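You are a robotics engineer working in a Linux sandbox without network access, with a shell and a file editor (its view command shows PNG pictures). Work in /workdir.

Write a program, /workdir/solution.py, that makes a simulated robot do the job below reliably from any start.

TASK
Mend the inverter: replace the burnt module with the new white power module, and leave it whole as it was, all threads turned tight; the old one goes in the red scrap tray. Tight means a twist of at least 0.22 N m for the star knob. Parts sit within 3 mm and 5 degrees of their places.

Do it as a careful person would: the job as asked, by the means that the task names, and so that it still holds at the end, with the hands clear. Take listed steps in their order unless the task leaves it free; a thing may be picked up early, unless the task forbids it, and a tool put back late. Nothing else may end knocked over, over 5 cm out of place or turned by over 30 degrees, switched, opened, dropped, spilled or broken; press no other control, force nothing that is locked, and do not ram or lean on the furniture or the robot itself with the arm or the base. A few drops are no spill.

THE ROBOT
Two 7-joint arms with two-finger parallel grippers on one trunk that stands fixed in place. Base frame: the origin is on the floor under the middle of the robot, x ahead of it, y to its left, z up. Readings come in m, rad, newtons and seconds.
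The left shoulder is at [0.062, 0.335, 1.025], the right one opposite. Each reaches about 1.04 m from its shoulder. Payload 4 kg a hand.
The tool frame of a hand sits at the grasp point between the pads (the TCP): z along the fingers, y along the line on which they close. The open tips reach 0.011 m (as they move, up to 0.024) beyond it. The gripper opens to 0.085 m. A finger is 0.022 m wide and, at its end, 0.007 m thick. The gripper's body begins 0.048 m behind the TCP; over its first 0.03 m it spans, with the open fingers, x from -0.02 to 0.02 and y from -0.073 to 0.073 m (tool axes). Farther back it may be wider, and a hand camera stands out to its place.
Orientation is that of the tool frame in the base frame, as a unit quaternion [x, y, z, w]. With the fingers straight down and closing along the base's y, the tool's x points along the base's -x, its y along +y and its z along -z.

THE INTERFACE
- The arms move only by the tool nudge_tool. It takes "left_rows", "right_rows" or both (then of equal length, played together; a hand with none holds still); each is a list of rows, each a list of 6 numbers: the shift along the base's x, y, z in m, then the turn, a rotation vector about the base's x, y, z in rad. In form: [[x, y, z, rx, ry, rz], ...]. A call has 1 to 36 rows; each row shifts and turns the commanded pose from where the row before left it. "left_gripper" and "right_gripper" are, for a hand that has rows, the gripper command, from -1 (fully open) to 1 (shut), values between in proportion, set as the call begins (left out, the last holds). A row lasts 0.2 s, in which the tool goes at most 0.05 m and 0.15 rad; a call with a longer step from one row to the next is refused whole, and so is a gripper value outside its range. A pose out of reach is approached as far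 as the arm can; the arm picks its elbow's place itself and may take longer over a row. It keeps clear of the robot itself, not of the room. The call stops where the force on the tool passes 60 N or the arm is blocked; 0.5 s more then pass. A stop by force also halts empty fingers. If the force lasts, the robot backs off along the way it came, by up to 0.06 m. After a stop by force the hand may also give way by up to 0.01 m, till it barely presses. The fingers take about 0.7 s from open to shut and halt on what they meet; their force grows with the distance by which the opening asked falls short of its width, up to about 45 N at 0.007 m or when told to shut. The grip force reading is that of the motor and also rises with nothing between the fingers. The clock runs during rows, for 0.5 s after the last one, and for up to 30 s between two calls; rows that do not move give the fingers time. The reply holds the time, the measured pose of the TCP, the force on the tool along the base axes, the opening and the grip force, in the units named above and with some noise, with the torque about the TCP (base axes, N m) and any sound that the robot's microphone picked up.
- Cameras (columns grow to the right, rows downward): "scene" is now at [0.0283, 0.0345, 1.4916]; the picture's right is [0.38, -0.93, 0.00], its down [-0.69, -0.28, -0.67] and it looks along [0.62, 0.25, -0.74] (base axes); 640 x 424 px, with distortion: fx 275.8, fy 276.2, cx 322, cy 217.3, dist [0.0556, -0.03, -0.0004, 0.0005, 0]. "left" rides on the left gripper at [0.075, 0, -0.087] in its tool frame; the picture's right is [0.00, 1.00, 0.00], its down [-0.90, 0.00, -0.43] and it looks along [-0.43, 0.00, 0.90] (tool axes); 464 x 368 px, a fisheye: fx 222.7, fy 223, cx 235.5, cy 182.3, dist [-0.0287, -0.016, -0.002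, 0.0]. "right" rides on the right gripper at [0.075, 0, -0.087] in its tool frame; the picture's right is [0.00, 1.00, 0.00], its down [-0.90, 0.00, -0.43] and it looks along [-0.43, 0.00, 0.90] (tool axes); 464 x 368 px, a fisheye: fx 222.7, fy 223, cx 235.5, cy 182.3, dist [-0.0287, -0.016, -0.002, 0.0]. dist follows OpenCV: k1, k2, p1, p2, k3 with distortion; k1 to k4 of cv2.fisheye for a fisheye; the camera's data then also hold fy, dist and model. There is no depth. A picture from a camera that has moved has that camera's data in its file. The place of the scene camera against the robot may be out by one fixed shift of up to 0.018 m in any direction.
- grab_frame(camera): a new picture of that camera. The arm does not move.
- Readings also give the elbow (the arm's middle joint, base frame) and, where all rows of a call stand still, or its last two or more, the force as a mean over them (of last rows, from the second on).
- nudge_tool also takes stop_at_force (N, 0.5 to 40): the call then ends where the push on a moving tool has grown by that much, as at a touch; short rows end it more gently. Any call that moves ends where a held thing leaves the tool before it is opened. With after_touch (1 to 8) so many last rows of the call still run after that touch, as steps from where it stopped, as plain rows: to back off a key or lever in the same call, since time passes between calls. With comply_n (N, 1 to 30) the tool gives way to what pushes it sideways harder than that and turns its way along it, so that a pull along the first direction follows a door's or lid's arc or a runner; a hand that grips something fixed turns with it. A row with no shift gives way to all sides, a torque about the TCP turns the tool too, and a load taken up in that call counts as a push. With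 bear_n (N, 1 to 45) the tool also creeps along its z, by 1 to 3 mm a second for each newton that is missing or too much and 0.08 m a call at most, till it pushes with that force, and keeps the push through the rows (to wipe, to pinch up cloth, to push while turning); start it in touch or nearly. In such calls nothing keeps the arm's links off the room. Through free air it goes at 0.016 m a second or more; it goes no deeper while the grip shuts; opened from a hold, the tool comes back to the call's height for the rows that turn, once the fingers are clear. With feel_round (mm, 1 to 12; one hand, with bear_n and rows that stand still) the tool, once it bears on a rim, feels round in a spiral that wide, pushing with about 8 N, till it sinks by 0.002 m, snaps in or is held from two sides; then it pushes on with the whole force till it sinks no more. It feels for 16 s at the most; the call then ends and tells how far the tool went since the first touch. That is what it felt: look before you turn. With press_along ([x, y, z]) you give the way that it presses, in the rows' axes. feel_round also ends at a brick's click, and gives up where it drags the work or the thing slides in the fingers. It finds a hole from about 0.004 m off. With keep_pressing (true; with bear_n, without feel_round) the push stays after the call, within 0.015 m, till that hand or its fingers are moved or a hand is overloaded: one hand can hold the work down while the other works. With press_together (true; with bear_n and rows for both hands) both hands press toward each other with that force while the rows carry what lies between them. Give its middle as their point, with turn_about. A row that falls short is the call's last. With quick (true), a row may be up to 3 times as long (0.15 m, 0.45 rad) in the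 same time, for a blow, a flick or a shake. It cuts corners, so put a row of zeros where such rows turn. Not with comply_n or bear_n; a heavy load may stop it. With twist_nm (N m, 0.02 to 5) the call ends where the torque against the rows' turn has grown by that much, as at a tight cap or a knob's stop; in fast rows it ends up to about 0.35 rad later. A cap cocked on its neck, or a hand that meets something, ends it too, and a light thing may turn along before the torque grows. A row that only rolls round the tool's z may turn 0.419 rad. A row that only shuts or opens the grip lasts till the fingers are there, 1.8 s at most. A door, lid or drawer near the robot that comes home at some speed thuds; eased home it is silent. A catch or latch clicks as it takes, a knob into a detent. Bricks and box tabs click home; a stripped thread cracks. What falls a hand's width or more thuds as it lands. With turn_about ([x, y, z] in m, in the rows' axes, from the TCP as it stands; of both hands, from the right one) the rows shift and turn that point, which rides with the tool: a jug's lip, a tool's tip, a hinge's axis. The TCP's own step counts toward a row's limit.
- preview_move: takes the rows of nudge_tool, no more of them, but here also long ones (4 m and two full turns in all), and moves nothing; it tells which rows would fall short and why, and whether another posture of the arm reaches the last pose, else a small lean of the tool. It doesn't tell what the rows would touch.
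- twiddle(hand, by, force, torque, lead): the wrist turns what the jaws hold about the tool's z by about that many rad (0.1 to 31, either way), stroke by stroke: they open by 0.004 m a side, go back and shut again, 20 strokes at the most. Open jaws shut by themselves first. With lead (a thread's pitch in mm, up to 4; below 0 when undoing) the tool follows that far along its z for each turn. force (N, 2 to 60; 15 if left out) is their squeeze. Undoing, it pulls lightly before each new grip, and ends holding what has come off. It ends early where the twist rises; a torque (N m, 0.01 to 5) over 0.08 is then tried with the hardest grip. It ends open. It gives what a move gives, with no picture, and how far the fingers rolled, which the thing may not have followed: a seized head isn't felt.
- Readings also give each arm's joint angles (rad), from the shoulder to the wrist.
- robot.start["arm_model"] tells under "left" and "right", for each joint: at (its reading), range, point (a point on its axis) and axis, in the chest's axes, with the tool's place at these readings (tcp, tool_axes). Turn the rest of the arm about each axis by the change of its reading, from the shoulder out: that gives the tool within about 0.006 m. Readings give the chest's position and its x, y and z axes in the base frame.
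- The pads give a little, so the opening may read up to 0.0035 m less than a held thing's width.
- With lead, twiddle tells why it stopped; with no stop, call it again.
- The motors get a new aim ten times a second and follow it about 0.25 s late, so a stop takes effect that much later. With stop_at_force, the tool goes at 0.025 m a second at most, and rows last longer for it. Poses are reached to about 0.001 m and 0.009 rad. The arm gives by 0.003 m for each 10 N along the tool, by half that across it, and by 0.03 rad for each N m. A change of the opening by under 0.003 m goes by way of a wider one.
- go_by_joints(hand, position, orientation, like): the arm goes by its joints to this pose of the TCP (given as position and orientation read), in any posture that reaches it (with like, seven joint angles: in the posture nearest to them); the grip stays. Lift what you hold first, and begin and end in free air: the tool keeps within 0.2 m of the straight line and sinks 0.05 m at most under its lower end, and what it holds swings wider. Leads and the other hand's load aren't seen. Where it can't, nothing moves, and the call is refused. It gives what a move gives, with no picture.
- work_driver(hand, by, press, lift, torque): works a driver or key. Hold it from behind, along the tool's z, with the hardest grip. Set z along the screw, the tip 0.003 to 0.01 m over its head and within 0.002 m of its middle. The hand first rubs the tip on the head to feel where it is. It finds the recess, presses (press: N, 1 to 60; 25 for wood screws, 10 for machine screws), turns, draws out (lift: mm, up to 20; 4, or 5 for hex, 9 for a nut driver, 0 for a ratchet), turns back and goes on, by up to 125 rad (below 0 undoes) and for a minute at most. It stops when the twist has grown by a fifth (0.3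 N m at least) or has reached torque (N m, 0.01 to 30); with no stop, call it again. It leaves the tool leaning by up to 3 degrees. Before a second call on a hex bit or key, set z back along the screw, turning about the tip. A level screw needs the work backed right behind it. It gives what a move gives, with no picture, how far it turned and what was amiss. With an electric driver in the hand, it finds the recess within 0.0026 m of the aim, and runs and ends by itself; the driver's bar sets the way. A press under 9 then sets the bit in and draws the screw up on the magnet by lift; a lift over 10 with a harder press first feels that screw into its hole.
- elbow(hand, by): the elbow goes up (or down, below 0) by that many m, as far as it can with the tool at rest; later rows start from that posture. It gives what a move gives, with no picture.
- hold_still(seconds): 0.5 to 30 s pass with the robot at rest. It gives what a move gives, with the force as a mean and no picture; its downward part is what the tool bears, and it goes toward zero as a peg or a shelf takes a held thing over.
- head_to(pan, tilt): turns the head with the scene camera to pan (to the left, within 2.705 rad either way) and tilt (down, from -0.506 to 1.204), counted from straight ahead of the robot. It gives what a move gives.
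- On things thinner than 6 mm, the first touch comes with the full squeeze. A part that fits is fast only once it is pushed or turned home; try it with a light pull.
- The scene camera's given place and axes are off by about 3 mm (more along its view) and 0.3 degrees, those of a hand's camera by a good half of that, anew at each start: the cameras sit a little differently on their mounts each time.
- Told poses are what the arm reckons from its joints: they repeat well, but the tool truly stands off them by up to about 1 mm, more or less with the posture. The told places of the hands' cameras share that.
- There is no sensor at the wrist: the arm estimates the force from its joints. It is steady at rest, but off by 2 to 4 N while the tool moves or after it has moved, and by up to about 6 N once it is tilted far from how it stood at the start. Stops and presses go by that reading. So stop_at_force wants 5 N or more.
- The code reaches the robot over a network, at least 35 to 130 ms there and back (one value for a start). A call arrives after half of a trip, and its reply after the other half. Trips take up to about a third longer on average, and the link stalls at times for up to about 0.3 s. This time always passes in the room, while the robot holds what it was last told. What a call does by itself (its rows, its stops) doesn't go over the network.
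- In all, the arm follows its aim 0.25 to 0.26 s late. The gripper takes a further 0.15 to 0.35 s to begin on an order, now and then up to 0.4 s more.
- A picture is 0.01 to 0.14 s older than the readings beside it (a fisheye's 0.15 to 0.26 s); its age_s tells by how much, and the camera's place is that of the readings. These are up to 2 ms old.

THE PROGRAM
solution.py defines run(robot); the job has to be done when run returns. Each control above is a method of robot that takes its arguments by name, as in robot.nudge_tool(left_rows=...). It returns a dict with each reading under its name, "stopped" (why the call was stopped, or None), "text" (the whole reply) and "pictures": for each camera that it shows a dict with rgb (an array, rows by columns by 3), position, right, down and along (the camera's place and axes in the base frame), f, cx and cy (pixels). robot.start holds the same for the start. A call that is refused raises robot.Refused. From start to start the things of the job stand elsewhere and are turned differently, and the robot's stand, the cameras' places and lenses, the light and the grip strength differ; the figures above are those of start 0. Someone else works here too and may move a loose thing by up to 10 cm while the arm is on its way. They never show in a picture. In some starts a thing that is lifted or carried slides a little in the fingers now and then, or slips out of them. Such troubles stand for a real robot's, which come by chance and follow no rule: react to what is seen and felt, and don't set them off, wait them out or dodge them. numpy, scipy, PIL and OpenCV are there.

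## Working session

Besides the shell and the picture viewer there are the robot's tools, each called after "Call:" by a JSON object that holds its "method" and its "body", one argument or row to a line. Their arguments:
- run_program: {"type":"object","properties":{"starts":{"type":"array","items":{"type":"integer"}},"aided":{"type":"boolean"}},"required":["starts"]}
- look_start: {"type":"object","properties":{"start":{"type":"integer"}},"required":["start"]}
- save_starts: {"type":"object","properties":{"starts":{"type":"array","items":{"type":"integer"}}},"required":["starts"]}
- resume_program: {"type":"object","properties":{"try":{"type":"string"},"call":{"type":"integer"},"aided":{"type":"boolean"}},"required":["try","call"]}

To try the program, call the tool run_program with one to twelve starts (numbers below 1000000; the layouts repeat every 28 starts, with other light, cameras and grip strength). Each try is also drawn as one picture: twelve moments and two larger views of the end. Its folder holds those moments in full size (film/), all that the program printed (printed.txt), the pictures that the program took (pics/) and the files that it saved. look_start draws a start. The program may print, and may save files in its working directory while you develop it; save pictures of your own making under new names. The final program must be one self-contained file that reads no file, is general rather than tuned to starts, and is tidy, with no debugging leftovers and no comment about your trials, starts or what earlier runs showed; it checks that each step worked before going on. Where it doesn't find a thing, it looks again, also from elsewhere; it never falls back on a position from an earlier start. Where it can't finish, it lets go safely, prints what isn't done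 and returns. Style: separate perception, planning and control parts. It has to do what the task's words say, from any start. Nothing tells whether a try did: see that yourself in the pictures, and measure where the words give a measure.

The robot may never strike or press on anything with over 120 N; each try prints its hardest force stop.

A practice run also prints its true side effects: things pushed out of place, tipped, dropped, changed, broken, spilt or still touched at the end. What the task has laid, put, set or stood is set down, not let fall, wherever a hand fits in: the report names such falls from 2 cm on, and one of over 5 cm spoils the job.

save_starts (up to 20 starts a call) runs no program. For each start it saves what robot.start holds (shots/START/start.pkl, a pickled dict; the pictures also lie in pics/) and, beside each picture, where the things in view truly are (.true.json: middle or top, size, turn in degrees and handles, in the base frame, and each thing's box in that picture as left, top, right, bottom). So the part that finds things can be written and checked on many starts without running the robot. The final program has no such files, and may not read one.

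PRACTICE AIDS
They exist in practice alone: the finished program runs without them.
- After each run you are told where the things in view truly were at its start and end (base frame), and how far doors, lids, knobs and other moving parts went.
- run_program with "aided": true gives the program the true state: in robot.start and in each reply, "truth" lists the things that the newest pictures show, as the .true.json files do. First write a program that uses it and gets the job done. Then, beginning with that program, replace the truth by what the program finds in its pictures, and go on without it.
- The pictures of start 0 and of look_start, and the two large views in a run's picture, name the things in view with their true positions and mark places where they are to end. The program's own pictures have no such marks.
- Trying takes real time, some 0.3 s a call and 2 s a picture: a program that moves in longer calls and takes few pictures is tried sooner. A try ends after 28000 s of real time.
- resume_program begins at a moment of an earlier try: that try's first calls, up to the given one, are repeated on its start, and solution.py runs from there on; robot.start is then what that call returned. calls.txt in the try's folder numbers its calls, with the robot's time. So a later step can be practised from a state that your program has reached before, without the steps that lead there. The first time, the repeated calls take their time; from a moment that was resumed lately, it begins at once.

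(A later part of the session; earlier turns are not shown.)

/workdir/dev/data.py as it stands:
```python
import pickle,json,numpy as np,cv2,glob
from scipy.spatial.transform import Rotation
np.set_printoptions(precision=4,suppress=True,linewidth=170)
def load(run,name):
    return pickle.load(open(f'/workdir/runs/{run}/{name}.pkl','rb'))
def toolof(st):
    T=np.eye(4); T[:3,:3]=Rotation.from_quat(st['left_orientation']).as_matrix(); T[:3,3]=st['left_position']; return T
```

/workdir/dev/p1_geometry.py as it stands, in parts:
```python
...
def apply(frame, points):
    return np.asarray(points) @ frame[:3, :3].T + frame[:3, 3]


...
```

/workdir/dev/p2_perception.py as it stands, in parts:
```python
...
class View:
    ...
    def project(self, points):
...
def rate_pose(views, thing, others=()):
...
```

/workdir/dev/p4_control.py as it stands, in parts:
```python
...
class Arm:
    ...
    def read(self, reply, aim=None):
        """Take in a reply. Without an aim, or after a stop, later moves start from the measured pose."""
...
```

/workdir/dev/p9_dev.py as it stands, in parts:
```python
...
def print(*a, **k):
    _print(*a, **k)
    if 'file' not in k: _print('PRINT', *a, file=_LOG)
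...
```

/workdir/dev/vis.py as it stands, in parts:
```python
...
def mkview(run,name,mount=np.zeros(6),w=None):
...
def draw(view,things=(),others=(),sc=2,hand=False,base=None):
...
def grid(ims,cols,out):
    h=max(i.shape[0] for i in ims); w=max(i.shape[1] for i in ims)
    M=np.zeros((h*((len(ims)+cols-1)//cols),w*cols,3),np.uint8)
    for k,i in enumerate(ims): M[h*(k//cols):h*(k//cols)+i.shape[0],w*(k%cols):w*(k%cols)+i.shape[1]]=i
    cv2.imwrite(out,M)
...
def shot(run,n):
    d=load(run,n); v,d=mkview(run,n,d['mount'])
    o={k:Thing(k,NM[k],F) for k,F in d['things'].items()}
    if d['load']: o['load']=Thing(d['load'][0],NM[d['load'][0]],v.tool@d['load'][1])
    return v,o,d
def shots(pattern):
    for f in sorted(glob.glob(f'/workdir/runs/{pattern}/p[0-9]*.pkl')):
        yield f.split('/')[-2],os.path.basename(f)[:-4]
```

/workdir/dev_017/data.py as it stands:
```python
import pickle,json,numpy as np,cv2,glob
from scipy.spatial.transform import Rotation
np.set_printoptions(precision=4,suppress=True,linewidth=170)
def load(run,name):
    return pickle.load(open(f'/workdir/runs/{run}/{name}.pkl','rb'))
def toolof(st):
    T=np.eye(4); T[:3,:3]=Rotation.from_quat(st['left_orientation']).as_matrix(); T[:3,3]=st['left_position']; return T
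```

```bash
cd /workdir && sed -n '/do take_off_bar/,$p' runs/019_start22/log.txt | sed -e 's/PIC .*\(blue[^;]*\).*/PIC \1/' | cut -c1-230 | sed -n 10,50p
```

```text
57 t328 nudge_tool left_rows=8x sum [  0.1   0.1 -32.8] -0.1 stop_at_force=15 -> [665.5 284.2 866.6] yaw -90.0 tilt 0.1 w 0.0405 F [1.0, 1.0, 0.4] Tz 0.17 j7 -1.463  
58 t331 nudge_tool left_rows=9x sum [ -0.1   0.2 -34.7] -0.0 stop_at_force=10 -> [665.4 284.7 830.7] yaw -90.0 tilt 0.4 w 0.0405 F [0.1, 0.3, 0.5] Tz 0.12 j7 -1.452  
59 t332 nudge_tool left_rows=1x sum [0. 0. 0.] 0.0 left_gripper=1 -> [665.9 284.6 831.9] yaw -90.0 tilt 0.4 w 0.02 F [-0.4, 0.9, -0.2] Tz 0.14 j7 -1.452  
60 PIC blue [0.666, 0.285] 0.805 y-90.0 t0
      fit_pose clamp bar [666.  283.9 804.8] yaw 89.9 tilt 0.0 moved [ 0.6 -0.6 -0.   0.  -0.  -0.9] vis 0.65 conf 1.00 ref 0.00 
61 t334 nudge_tool left_rows=5x sum [ 0.  0. 20.] 0.0 stop_at_force=20 -> [666.  284.9 851.6] yaw -90.0 tilt 0.4 w 0.02 F [0.2, 0.0, -2.5] Tz -0.17 j7 -1.457  
== park
62 t336 nudge_tool left_rows=7x sum [-120.1    0.7   15. ] 0.0 -> [545.5 285.4 867.2] yaw -90.0 tilt 0.4 w 0.0 F [1.1, -1.0, -0.4] Tz 0.0 j7 -1.431 stopped in row 7: the held thing left the tool; the commanded pose is now the meas
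PRINT take off bar: it slipped out of the fingers; trying again
== recover
63 t338 nudge_tool left_rows=5x sum [ 0.  0. 20.] 0.0 -> [545.2 285.1 887.4] yaw -90.0 tilt 0.4 w 0.0 F [0.8, -0.4, -0.7] Tz -0.04 j7 -1.442  
64 t340 nudge_tool left_rows=1x sum [0. 0. 0.] 0.0 left_gripper=-1.0 -> [545.3 285.1 887.5] yaw -90.0 tilt 0.4 w 0.0853 F [1.1, -0.8, -0.7] Tz 0.0 j7 -1.443  
== hunt
65 t341 nudge_tool left_rows=5x sum [-0.2 -0.7 52.6] 0.0 -> [545.4 284.3 940.1] yaw -90.0 tilt 0.3 w 0.0853 F [0.4, 1.7, -1.8] Tz -0.04 j7 -1.473  
66 PIC blue [0.585, 0.292] 0.74 y-69.0 t180
      search clamp bar [585.5 291.4 739.8] yaw 110.5 tilt 0.0 moved [ 40.2   6.7   0.    0.    0.  359.6] vis 1.00 conf 0.99 ref 0.00 
== close_on clamp bar
67 t343 nudge_tool left_rows=1x sum [0. 0. 0.] 0.0 left_gripper=-1.0 -> [545.3 284.4 939.8] yaw -90.0 tilt 0.3 w 0.0853 F [0.1, 1.8, -1.7] Tz -0.03 j7 -1.473  
68 t345 nudge_tool left_rows=5x sum [40.2  6.9  0. ] 20.5 -> [586.  291.2 938.8] yaw -69.5 tilt 0.1 w 0.0853 F [-0.5, 0.7, -1.4] Tz 0.06 j7 -1.77  
69 t350 nudge_tool left_rows=25x sum [  -0.2    0.1 -117.2] -0.0 stop_at_force=15 -> [585.3 291.  822. ] yaw -69.6 tilt 0.0 w 0.0853 F [1.1, -0.5, 0.2] Tz 0.13 j7 -1.705  
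70 PIC blue [0.585, 0.292] 0.74 y-69.0 t180
      fit_pose clamp bar [585.6 290.1 739.8] yaw 110.5 tilt 0.0 moved [ 0.1 -1.2  0.   0.   0.  -0.1] vis 1.00 conf 1.00 ref 0.00 
71 t352 nudge_tool left_rows=1x sum [0. 0. 0.] 0.0 left_gripper=0.06 -> [585.3 291.1 822. ] yaw -69.6 tilt 0.0 w 0.0396 F [1.0, -0.1, 0.7] Tz 0.1 j7 -1.705  
72 t353 nudge_tool left_rows=3x sum [ 0.2 -1.1  0. ] 0.1 -> [585.6 289.9 822.1] yaw -69.6 tilt 0.0 w 0.0396 F [0.2, 0.3, 0.8] Tz 0.08 j7 -1.707  
73 t355 nudge_tool left_rows=5x sum [  0.    0.1 -19.9] 0.1 stop_at_force=15 -> [585.7 290.8 802.1] yaw -69.6 tilt 0.0 w 0.0396 F [0.1, 0.5, -0.3] Tz 0.08 j7 -1.693  
74 t356 nudge_tool left_rows=9x sum [ -0.   -0.3 -35. ] 0.1 stop_at_force=10 -> [585.3 290.3 799.5] yaw -69.0 tilt 0.4 w 0.0396 F [0.2, 1.1, 0.1] Tz -0.01 j7 -1.696 stopped in row 4: TOUCH 
75 t358 nudge_tool left_rows=9x sum [  0.    0.  -32.4] 0.0 stop_at_force=10 -> [585.8 290.4 799.5] yaw -69.1 tilt 0.6 w 0.0396 F [0.7, 0.6, 0.5] Tz 0.06 j7 -1.693 stopped in row 3: TOUCH 
PRINT take off bar: the fingers met something on the way down; trying again
== recover
76 t359 nudge_tool left_rows=1x sum [0. 0. 0.] 0.0 left_gripper=-0.26 -> [584.3 289.5 797.4] yaw -69.1 tilt 0.4 w 0.0536 F [-1.5, -0.7, -1.1] Tz 0.13 j7 -1.698  
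77 t361 nudge_tool left_rows=9x sum [ 0.  0. 40.] 0.0 -> [585.9 290.7 838.6] yaw -69.0 tilt 0.2 w 0.0536 F [0.6, -0.4, -1.3] Tz -0.13 j7 -1.721  
== close_on clamp bar
78 t362 nudge_tool left_rows=1x sum [0. 0. 0.] 0.0 left_gripper=-1.0 -> [586.  290.6 838.6] yaw -69.0 tilt 0.2 w 0.0853 F [1.1, -0.3, -1.2] Tz -0.15 j7 -1.721  
79 t364 nudge_tool left_rows=3x sum [0. 0. 0.] -0.0 -> [585.9 290.6 838.6] yaw -69.0 tilt 0.2 w 0.0853 F [1.1, -0.2, -1.3] Tz -0.14 j7 -1.721  
80 t365 nudge_tool left_rows=5x sum [ -0.1  -0.2 -16.9] -0.3 stop_at_force=15 -> [585.5 289.9 821.7] yaw -69.5 tilt 0.1 w 0.0853 F [0.5, 0.7, 0.3] Tz 0.1 j7 -1.703  
81 PIC blue [0.585, 0.292] 0.74 y-69.0 t180
      fit_pose clamp bar [585.4 290.  739.8] yaw 110.5 tilt 0.0 moved [-0.2 -0.1 -0.   0.   0.  -0.4] vis 1.00 conf 1.00 ref 0.00 
82 t367 nudge_tool left_rows=1x sum [0. 0. 0.] 0.0 left_gripper=0.06 -> [585.6 289.9 822. ] yaw -69.5 tilt 0.1 w 0.0405 F [0.4, 0.2, 0.1] Tz 0.11 j7 -1.705  
83 t368 nudge_tool left_rows=3x sum [-0.1 -0.   0. ] -0.0 -> [585.6 289.9 822. ] yaw -69.5 tilt 0.1 w 0.0405 F [0.4, 0.4, -0.4] Tz 0.09 j7 -1.705  
84 t370 nudge_tool left_rows=5x sum [ -0.1   0.  -19.8] -0.0 stop_at_force=15 -> [585.1 289.8 802. ] yaw -69.6 tilt 0.3 w 0.0405 F [-0.2, 0.0, 0.2] Tz 0.14 j7 -1.693  
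85 t372 nudge_tool left_rows=9x sum [  0.2   0.1 -34.9] 0.1 stop_at_force=10 -> [585.4 289.8 799.3] yaw -69.6 tilt 0.6 w 0.04 F [-1.2, -0.6, 0.1] Tz 0.1 j7 -1.686 stopped in row 4: TOUCH 
```

```bash
cd /workdir && for s in 21 25; do grep -B5 -A14 "left the tool" runs/019_start$s/log.txt | sed -e 's/PIC .*\(blue[^;]*\).*\(orange[^;]*\).*/PIC \1 \2/' | sed -e 's/ F \[.*j7 [-0-9.]*//' | cut -c1-190; echo; done; cat > /tmp/t3.py <<'E'
exec(open('/workdir/dev/vis.py').read())
ims=[]
for r,n in (('019_start22','p066'),('019_start22','p070'),('019_start22','p054')):
    v,o,d=shot(r,n); ims.append(draw(v,[],sc=1.5))
import re
L=open('/workdir/runs/019_start25/log.txt').read().split('\n'); i=[i for i,l in enumerate(L) if l.startswith('== hunt')][0]
n=[int(l.split()[0]) for l in L[i:] if ' PIC' in l][0]
v,o,d=shot('019_start25',f'p{n:03d}'); ims.append(draw(v,[],sc=1.5))
grid(ims,2,'/tmp/m.png')
E
python3 /tmp/t3.py
```

```text
192 t727 nudge_tool left_rows=1x sum [0. 0. 0.] 0.0 left_gripper=1 -> [665.4 530.8 796.2] yaw -89.8 tilt 0.2 w 0.0456  
193 PIC blue [0.666, 0.285] 0.805 y-90.0 t0 orange [0.666, 0.53] 0.74 y-90.0 t0
      fit_pose guard [665.4 530.3 739.2] yaw 90.0 tilt 0.0 moved [ 0.  -0.3 -0.  -0.  -0.   0.4] vis 0.49 conf 1.00 ref 0.00 
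194 t729 nudge_tool left_rows=5x sum [ 0.  0. 20.] 0.0 stop_at_force=20 -> [665.7 530.6 817.2] yaw -90.0 tilt 0.2 w 0.0459  
== fit_in
195 t730 nudge_tool left_rows=15x sum [ -85.  -244.8   82.2] -0.0 -> [666.  530.3 843.5] yaw -89.9 tilt 0.3 w 0.0019 stopped in row 3: the held thing left the tool; the commanded pose is now
PRINT fit guard: it slipped out of the fingers; trying again
== recover
196 t731 nudge_tool left_rows=5x sum [ 0.  0. 20.] 0.0 -> [665.1 530.2 861.5] yaw -89.8 tilt 0.0 w 0.0  
197 t733 nudge_tool left_rows=1x sum [0. 0. 0.] 0.0 left_gripper=-1.0 -> [665.2 530.2 861.2] yaw -89.8 tilt 0.0 w 0.0849  
== hunt
198 t735 nudge_tool left_rows=6x sum [ 0.2 -0.5 75.7] -0.0 -> [665.  530.3 936.4] yaw -89.8 tilt 0.3 w 0.0849  
199 PIC blue [0.666, 0.285] 0.805 y-90.0 t0 orange [0.666, 0.53] 0.74 y-90.0 t0
      search guard [665.8 530.5 739.2] yaw 90.0 tilt 0.0 moved [-0.5  0.6 -0.   0.  -0.   1.5] vis 1.00 conf 1.00 ref 0.00 
== close_on guard
200 t736 nudge_tool left_rows=1x sum [0. 0. 0.] 0.0 left_gripper=-1.0 -> [665.1 530.1 936.3] yaw -89.8 tilt 0.3 w 0.0849  
201 t738 nudge_tool left_rows=3x sum [0.1 0.4 0. ] -0.1 -> [665.1 530.1 936.3] yaw -89.8 tilt 0.3 w 0.0849  
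202 t742 nudge_tool left_rows=19x sum [  0.3   0.2 -85.1] -0.1 stop_at_force=15 -> [665.7 530.6 852.1] yaw -89.8 tilt 0.1 w 0.0849  
203 PIC blue [0.666, 0.285] 0.805 y-90.0 t0 orange [0.666, 0.53] 0.74 y-90.0 t0
      fit_pose guard [665.5 530.1 739.2] yaw 90.1 tilt 0.0 moved [-0.3 -0.4 -0.   0.  -0.   0.5] vis 1.00 conf 1.00 ref 0.00 

59 t333 nudge_tool left_rows=1x sum [0. 0. 0.] 0.0 left_gripper=1 -> [664.3 335.4 833. ] yaw -89.9 tilt 0.1 w 0.02  
60 PIC blue [0.664, 0.335] 0.805 y-90.0 t0 orange [0.545, 0.365] 0.74 y-90.0 t0
      fit_pose clamp bar [664.1 334.4 804.7] yaw 90.0 tilt 0.0 moved [-0.8 -0.9  0.   0.   0.  -1.2] vis 0.58 conf 1.00 ref 0.00 
61 t335 nudge_tool left_rows=5x sum [ 0.  0. 20.] 0.0 stop_at_force=20 -> [664.5 335.2 852.4] yaw -89.9 tilt 0.1 w 0.02  
== park
62 t338 nudge_tool left_rows=12x sum [-89.8 245.8  20. ] -0.0 -> [587.  546.8 872.8] yaw -89.7 tilt 0.3 w 0.0 stopped in row 11: the held thing left the tool; the commanded pose is now the m
PRINT take off bar: it slipped out of the fingers; trying again
== recover
63 t340 nudge_tool left_rows=5x sum [ 0.  0. 20.] 0.0 -> [589.1 541.4 892.9] yaw -89.8 tilt 0.1 w 0.0  
64 t342 nudge_tool left_rows=1x sum [0. 0. 0.] 0.0 left_gripper=-1.0 -> [589.3 541.3 893.3] yaw -89.8 tilt 0.1 w 0.0852  
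== hunt
65 t343 nudge_tool left_rows=5x sum [-0.1 -0.9 46.9] -0.3 -> [588.9 540.8 939.9] yaw -90.3 tilt 0.3 w 0.0852  
66 PIC blue [0.612, 0.454] 0.74 y-16.0 t180 orange [0.545, 0.365] 0.74 y-90.0 t0
      search clamp bar [611.4 454.1 739.7] yaw 164.5 tilt 0.0 moved [  24.5  -91.7   -0.     0.     0.  1296.4] vis 1.00 conf 1.00 ref 0.00 
== close_on clamp bar
67 t345 nudge_tool left_rows=1x sum [0. 0. 0.] 0.0 left_gripper=-1.0 -> [588.9 540.8 939.4] yaw -90.3 tilt 0.3 w 0.0852  
68 t348 nudge_tool left_rows=12x sum [ 23.5 -89.2   0. ] 74.7 -> [613.2 452.1 939.5] yaw -15.5 tilt 0.3 w 0.0852  
69 t354 nudge_tool left_rows=25x sum [  -0.9    1.  -117.6] 0.0 stop_at_force=15 -> [611.9 452.3 821.5] yaw -15.6 tilt 0.3 w 0.0852  
70 PIC blue [0.612, 0.454] 0.74 y-16.0 t180 orange [0.545, 0.365] 0.74 y-90.0 t0
      fit_pose clamp bar [612.5 454.3 739.7] yaw 163.9 tilt 0.0 moved [  1.1   0.1   0.   -0.   -0.  -12. ] vis 1.00 conf 1.00 ref 0.00 
```

View /tmp/m.png

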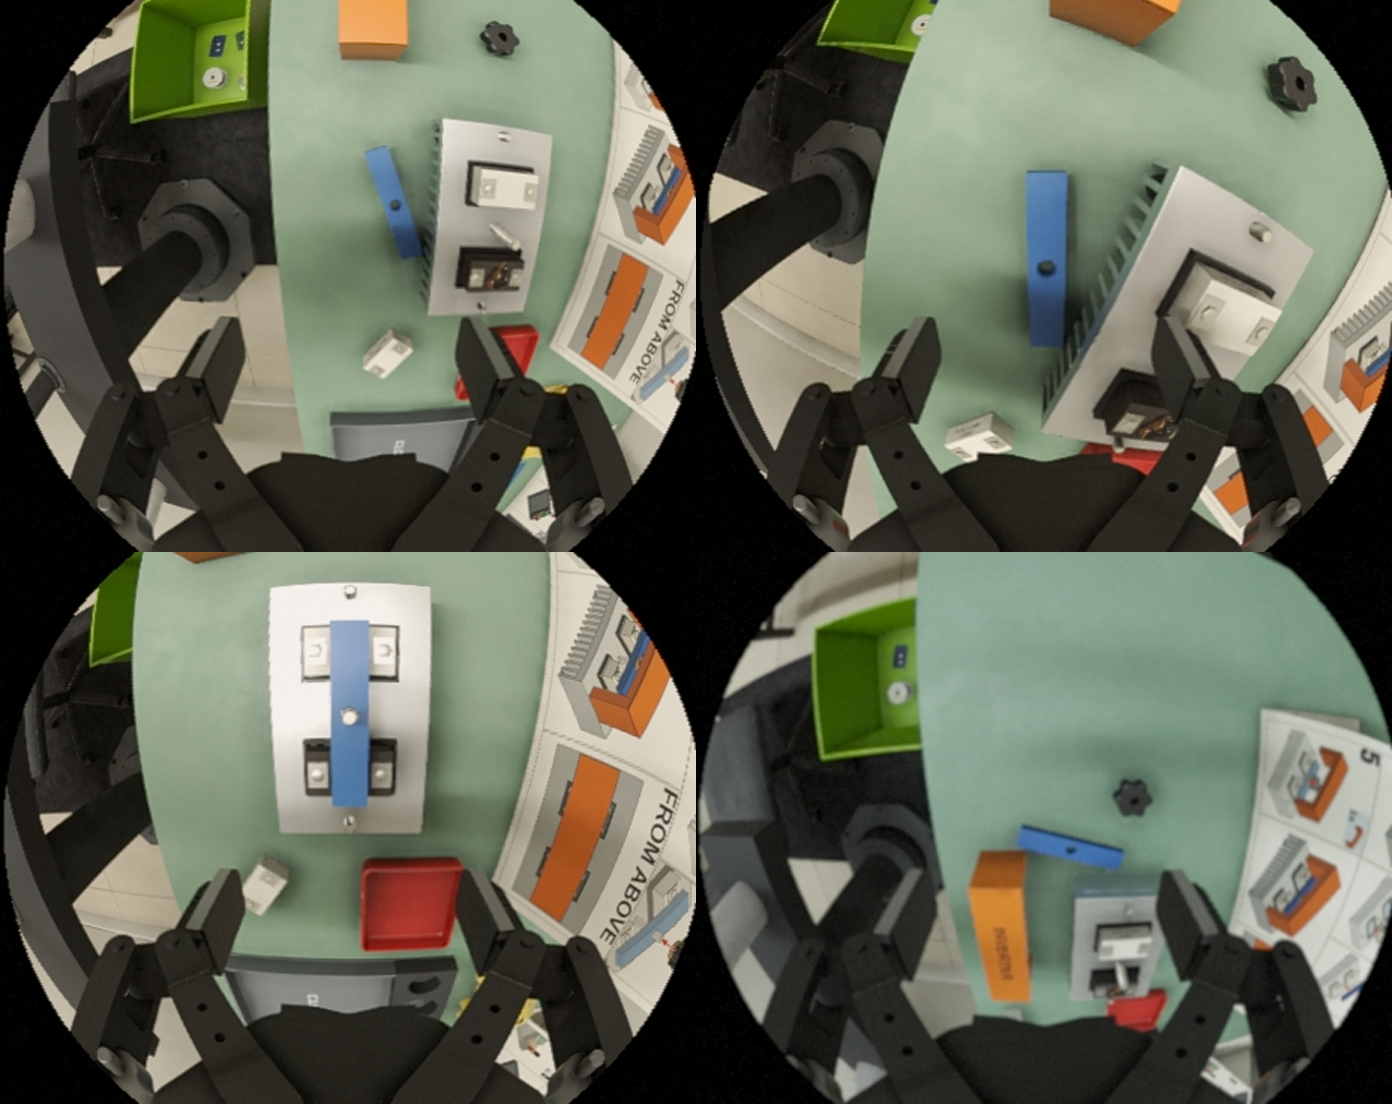

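```bash
cd /workdir && cat > /tmp/t4.py <<'E'
exec(open('/workdir/dev/vis.py').read())
key={'new module':'white','burnt module':'burnt','guard':'guard','knob':'knob','clamp bar':'bar'}
for run in sorted(glob.glob('/workdir/runs/019_*')):
    r=os.path.basename(run); out=[]; prev=None
    for _,n in shots(r):
        d=load(r,n)
        if not d.get('state') or 'left_position' not in d['state']: continue
        T=toolof(d['state'])
        if d['load']:
            nm=d['load'][0]; F=T@d['load'][1]
            c=[t for t in d['truth'] if key[nm] in t['name'] and 'centre' in t]
            if not c: continue
            t=min(c,key=lambda t:np.linalg.norm(np.array(t['centre'][:2])-F[:2,3]))
            out.append(f"{n[1:]}{nm.split()[-1][:3]}:{(t['foot_top_z'][0]-F[2,3])*1e3:.0f}/t{t['tilt']}")
    print(r,' '.join(out))
E
python3 /tmp/t4.py; sed -n '/do fit_new_module/,/do fit_bar/p' runs/019_start10/log.txt | sed -e 's/PIC .*/PIC/' | sed -e 's/ j7 [-0-9.]*//' | cut -c1-420 | sed -n 16,36p
```

```text
019_start10 082mod:-1/t0 104mod:-1/t0 110mod:-5/t0 131mod:-0/t0 160bar:-1/t0 183kno:-1/t1 221gua:-0/t0
019_start11 082mod:1/t0 104mod:0/t0 133bar:0/t0 156kno:-0/t1 194gua:-0/t0
019_start18 083mod:1/t0 105mod:1/t0 111mod:-3/t2 136bar:1/t0 159kno:1/t0 198gua:1/t0
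019_start19 082mod:0/t0 104mod:1/t0 133bar:1/t0 156kno:0/t0 196gua:1/t0
019_start20 082mod:1/t0 104mod:1/t0 133bar:0/t0 156kno:0/t0 194gua:-0/t1
019_start21 082mod:-3/t1 104mod:1/t0 111mod:-2/t0 135bar:1/t0 158kno:0/t0 212gua:-7/t1
019_start22 
019_start24 082mod:1/t0 104mod:1/t0 110mod:-1/t1 135bar:-1/t0 158kno:1/t0 197gua:0/t0
019_start25 150bar:0/t180 173kno:1/t0 212gua:-3/t0
019_start26 082mod:2/t0 104mod:-4/t1 133bar:2/t0 139bar:2/t0 158kno:1/t1 197gua:2/t0
019_start27 101mod:1/t0 123mod:2/t0 152bar:2/t0 175kno:1/t1 213gua:1/t0
019_start6 082mod:1/t0 104mod:0/t0 148bar:0/t0 171kno:2/t1 210gua:1/t0
== fit_in
103 t412 nudge_tool left_rows=12x sum [135.1  27.5 108.9] 7.9 -> [664.7 278.6 900.4] yaw -90.2 tilt 0.2 w 0.05 F [-1.0, 0.2, 0.0] Tz -0.01  
104 PIC
      fit_pose heat sink [665.8 333.7 740.4] yaw 90.1 tilt 0.0 moved [ 0.5 -0.1 -0.  -0.  -0.  -0.4] vis 0.84 conf 0.97 ref 0.00 
      slide_of new module [664.8 278.6 870.4] yaw -179.8 tilt 0.2 moved [ 0.   0.   0.7 -0.  -0.  -0. ] vis 0.71 conf 0.61 ref 0.00 
      allow_for_slide = 0.0 [ 0.   0.  30.8] yaw -90.3 tilt 0.2
105 t413 nudge_tool left_rows=3x sum [ 0.8 19.1  0. ] -0.2 -> [666.4 297.9 900.7] yaw -90.1 tilt 0.4 w 0.05 F [-0.8, 0.8, -1.1] Tz 0.05  
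106 t417 nudge_tool left_rows=15x sum [ -0.3  -0.  -65.4] -0.0 stop_at_force=15 -> [666.  298.1 834.1] yaw -90.1 tilt 0.4 w 0.05 F [0.1, 0.4, 1.6] Tz -0.05  
107 t418 nudge_tool left_rows=3x sum [-0.1 -0.1 -9.5] -0.0 stop_at_force=15 -> [665.2 297.8 824.9] yaw -90.1 tilt 0.4 w 0.05 F [-1.2, -0.7, -0.1] Tz -0.1  
108 t420 nudge_tool left_rows=6x sum [  0.3   0.  -22.9] -0.0 stop_at_force=7.0 -> [665.8 298.3 818.5] yaw -90.2 tilt 0.4 w 0.05 F [-0.4, 0.8, 0.3] Tz -0.09 stopped in row 4: TOUCH 
109 t421 nudge_tool left_rows=5x sum [  0.    0.  -16.3] 0.0 stop_at_force=7.0 -> [665.8 298.3 818.5] yaw -90.1 tilt 0.3 w 0.05 F [-1.4, 1.2, 0.8] Tz -0.03 stopped in row 3: TOUCH 
      set_down = 0.00430013711051792 
110 PIC
      slide_of new module [665.9 298.3 791.2] yaw -179.8 tilt 0.2 moved [-0.  -0.   3.4 -0.  -0.   0. ] vis 0.71 conf 0.20 ref 0.08 
      allow_for_slide = 0.0 [ 0.   0.  30.8] yaw -90.3 tilt 0.2
111 t438 nudge_tool left_rows=3x sum [0. 0. 0.] 0.0 bear_n=8 feel_round=4 -> [663.6 296.1 819. ] yaw -89.5 tilt 1.6 w 0.05 F [10.2, 5.4, 5.6] Tz -0.24  ['the left tool went since the first touch: [-0.0025, -0.0019, 0.0006]']
112 t440 nudge_tool left_rows=4x sum [ 0.  0. 15.] 0.0 -> [655.7 291.5 827.7] yaw -89.2 tilt 0.6 w 0.05 F [0.1, 0.1, -2.3] Tz -0.03  
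PRINT fit new module: it did not go home; trying again
== recover
113 t442 nudge_tool left_rows=5x sum [ 0.  0. 20.] 0.0 -> [655.2 291.7 848.3] yaw -89.2 tilt 0.6 w 0.05 F [-0.2, -0.7, -1.1] Tz -0.09  
== park
```

```bash
cd /workdir && grep -h "search \(scrap\|new\)" runs/019_*/log.txt | awk '{print $2,$3,$(NF-5),$(NF-4),$(NF-3),$(NF-2),$(NF-1),$NF}' | sort | awk '{printf "%s %s/%s/%s; ",$1,$4,$6,$8}'; echo; cat > /tmp/t5.py <<'E'
exec(open('/workdir/dev/vis.py').read())
r='019_start27'; _,o,d=shot(r,[n for _,n in shots(r)][9]); print(o.keys())
ims=[]
for n in ('p008','p010','p012'):
    v,_=mkview(r,n,d['mount']); ims.append(draw(v,[o['scrap tray'],o['new module']],list(o.values()),sc=1.5))
    print([rate_pose([v],o[k],[t for q,t in o.items() if q!=k]).__dict__.values().__repr__()[-70:] for k in ('scrap tray','new module')])
ims.append(cv2.resize((np.dstack([v.colours[c] for c in ('pale','bench','red')])*255).astype(np.uint8),None,fx=1.5,fy=1.5))
grid(ims,2,'/tmp/m.png')
E
python3 /tmp/t5.py; grep -h "search \(scrap\|new\)" runs/019_start27/log.txt | cut -c1-200
```

```text
new 0.50/0.65/0.00; new 0.89/0.48/0.00; new 1.00/0.56/0.00; new 1.00/0.66/0.18; new 1.00/0.67/0.00; new 1.00/0.81/0.07; new 1.00/0.85/0.00; new 1.00/0.87/0.05; new 1.00/0.89/0.00; new 1.00/0.89/0.10; new 1.00/0.91/0.00; new 1.00/0.93/0.00; new 1.00/0.93/0.00; new 1.00/0.93/0.01; new 1.00/0.96/0.01; new 1.00/0.98/0.00; scrap 0.53/0.80/0.07; scrap 0.64/0.71/0.00; scrap 0.74/0.82/0.06; scrap 0.89/0.84/0.06; scrap 0.98/0.85/0.02; scrap 1.00/0.00/1.00; scrap 1.00/0.49/0.17; scrap 1.00/0.62/0.06; scrap 1.00/0.68/0.06; scrap 1.00/0.70/0.08; scrap 1.00/0.72/0.07; scrap 1.00/0.73/0.07; scrap 1.00/0.79/0.02; scrap 1.00/0.84/0.04; scrap 1.00/0.85/0.02; scrap 1.00/0.85/0.03; scrap 1.00/0.87/0.02; 
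dict_keys(['heat sink', 'guard', 'knob', 'clamp bar', 'module 0', 'module 1'])
      search scrap tray [705.3 123.1 739. ] yaw -144.8 tilt 0.0 moved [  40.2 -161.5   -0.     0.    -0.  2180.8] vis 1.00 conf 0.62 ref 0.06 
      search scrap tray [701.8 121.9 739. ] yaw -145.1 tilt 0.0 moved [  36.7 -162.8   -0.    -0.    -0.  2175.6] vis 0.64 conf 0.71 ref 0.00 
      search scrap tray [704.4 115.4 739. ] yaw -146.9 tilt 0.0 moved [  39.2 -169.2   -0.     0.    -0.  2145.4] vis 1.00 conf 0.49 ref 0.17 
      search scrap tray [704.8 123.3 739. ] yaw -144.8 tilt 0.0 moved [  39.7 -161.3   -0.     0.    -0.  2181.9] vis 0.53 conf 0.80 ref 0.07 
      search scrap tray [545.1 284.6 739. ] yaw 90.2 tilt 0.0 moved [0. 0. 0. 0. 0. 0.] vis 1.00 conf 0.00 ref 1.00 
      search scrap tray [705.6 123.5 739. ] yaw -145.0 tilt 0.0 moved [ 160.5 -161.2   -0.     0.    -0.  2177.4] vis 0.74 conf 0.82 ref 0.06 
      search new module [565.5 159.7 739. ] yaw 132.4 tilt 0.0 moved [ -99.6 -124.9   -0.    -0.     0.   736.5] vis 1.00 conf 0.66 ref 0.18 
      search new module [463.7 167.1 739. ] yaw 90.3 tilt 0.0 moved [-201.4 -117.6    0.    -0.    -0.     1.8] vis 0.89 conf 0.48 ref 0.00 
      search new module [883.9 111.6 739. ] yaw 79.3 tilt 0.0 moved [ 218.8 -173.1    0.    -0.     0.  -190.6] vis 0.50 conf 0.65 ref 0.00 
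      search new module [565.2 159.5 739. ] yaw 131.8 tilt 0.0 moved [ -99.9 -125.2    0.    -0.     0.   726.4] vis 1.00 conf 0.56 ref 0.00 
      search new module [565.2 160.7 739. ] yaw 131.8 tilt 0.0 moved [  20.1 -123.9   -0.    -0.     0.   726. ] vis 1.00 conf 0.67 ref 0.00 Traceback (most recent call last):
  File "/tmp/t5.py", line 5, in <module>
    v,_=mkview(r,n,d['mount']); ims.append(draw(v,[o['scrap tray'],o['new module']],list(o.values()),sc=1.5))
                                                   ~^^^^^^^^^^^^^^
KeyError: 'scrap tray'
```

View /tmp/m.png

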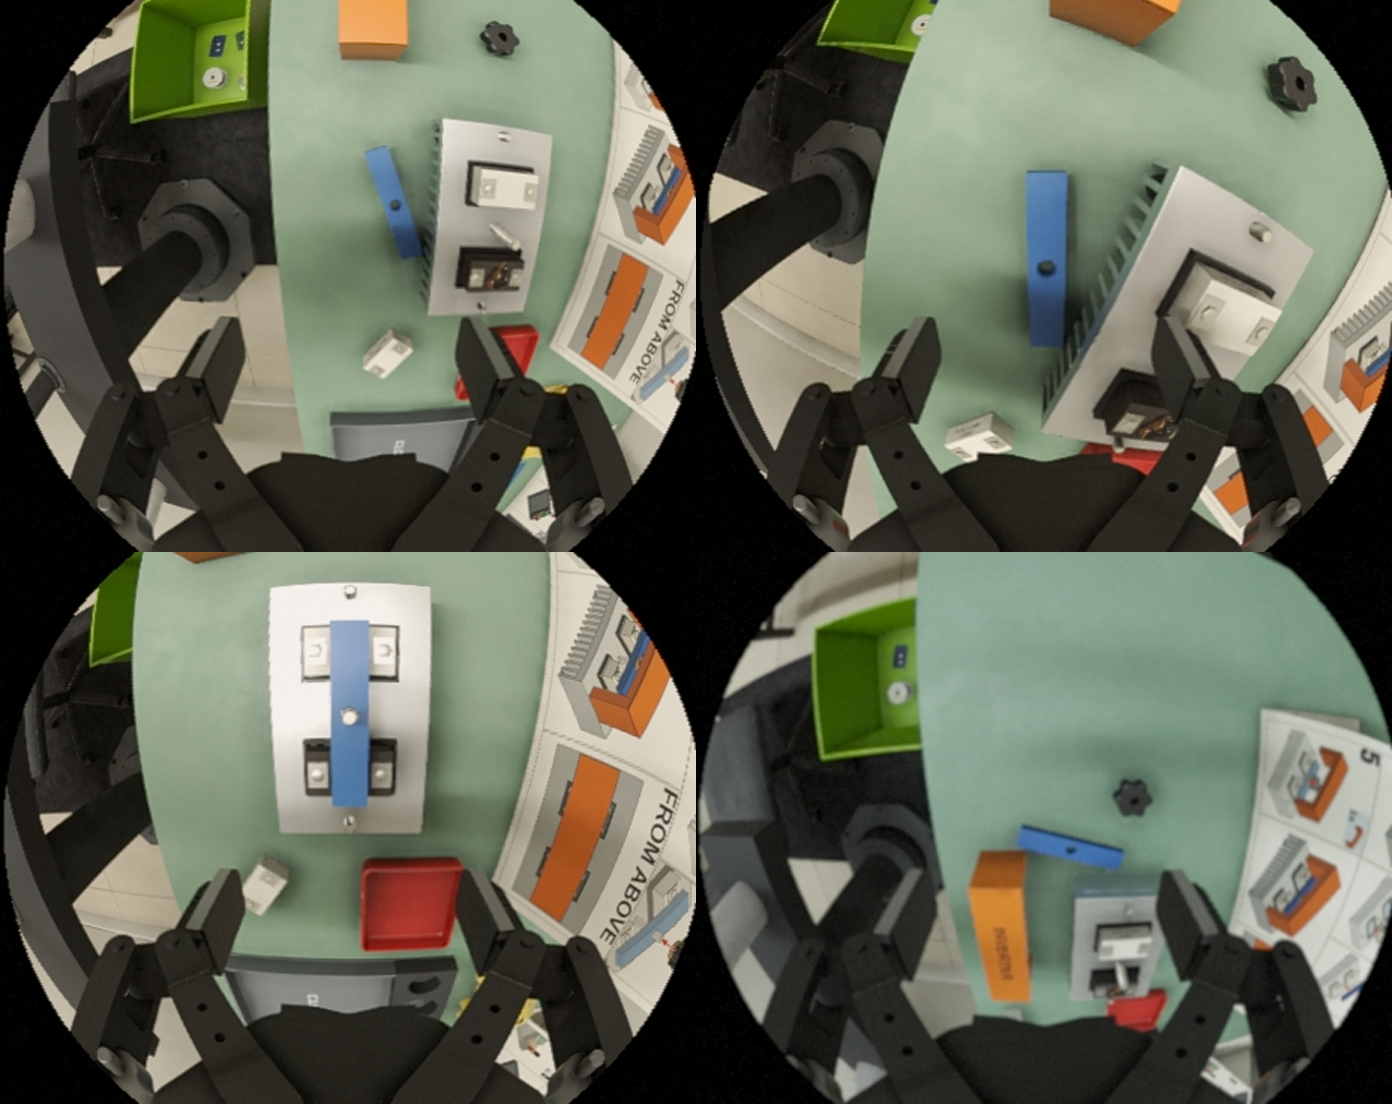

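```bash
cd /workdir && cat > /tmp/t5.py <<'E'
exec(open('/workdir/dev/vis.py').read())
r='019_start27'; _,o,d=shot(r,[n for _,n in shots(r)][16])
ims=[]
for n in ('p008','p012'):
    v,_=mkview(r,n,d['mount']); ims.append(draw(v,[o['scrap tray'],o['new module']],list(o.values()),sc=1.5))
    ims.append(cv2.resize((np.dstack([v.colours[c] for c in ('pale','bench','red')])*255).astype(np.uint8),None,fx=1.5,fy=1.5))
    p=v.project(apply(o['new module'].frame,[0,0,0.022])).astype(int); print(v.rgb[p[1]-2:p[1]+3,p[0]-2:p[0]+3].mean((0,1)), v.rgb[p[1]-2:p[1]+3,p[0]+30:p[0]+35].mean((0,1)))
grid(ims,2,'/tmp/m.png')
E
python3 /tmp/t5.py
```

```text
[223.6  215.52 206.16] [104.48 128.88 109.24]
[219.6  211.92 203.16] [ 96.28 120.56 100.64]
```

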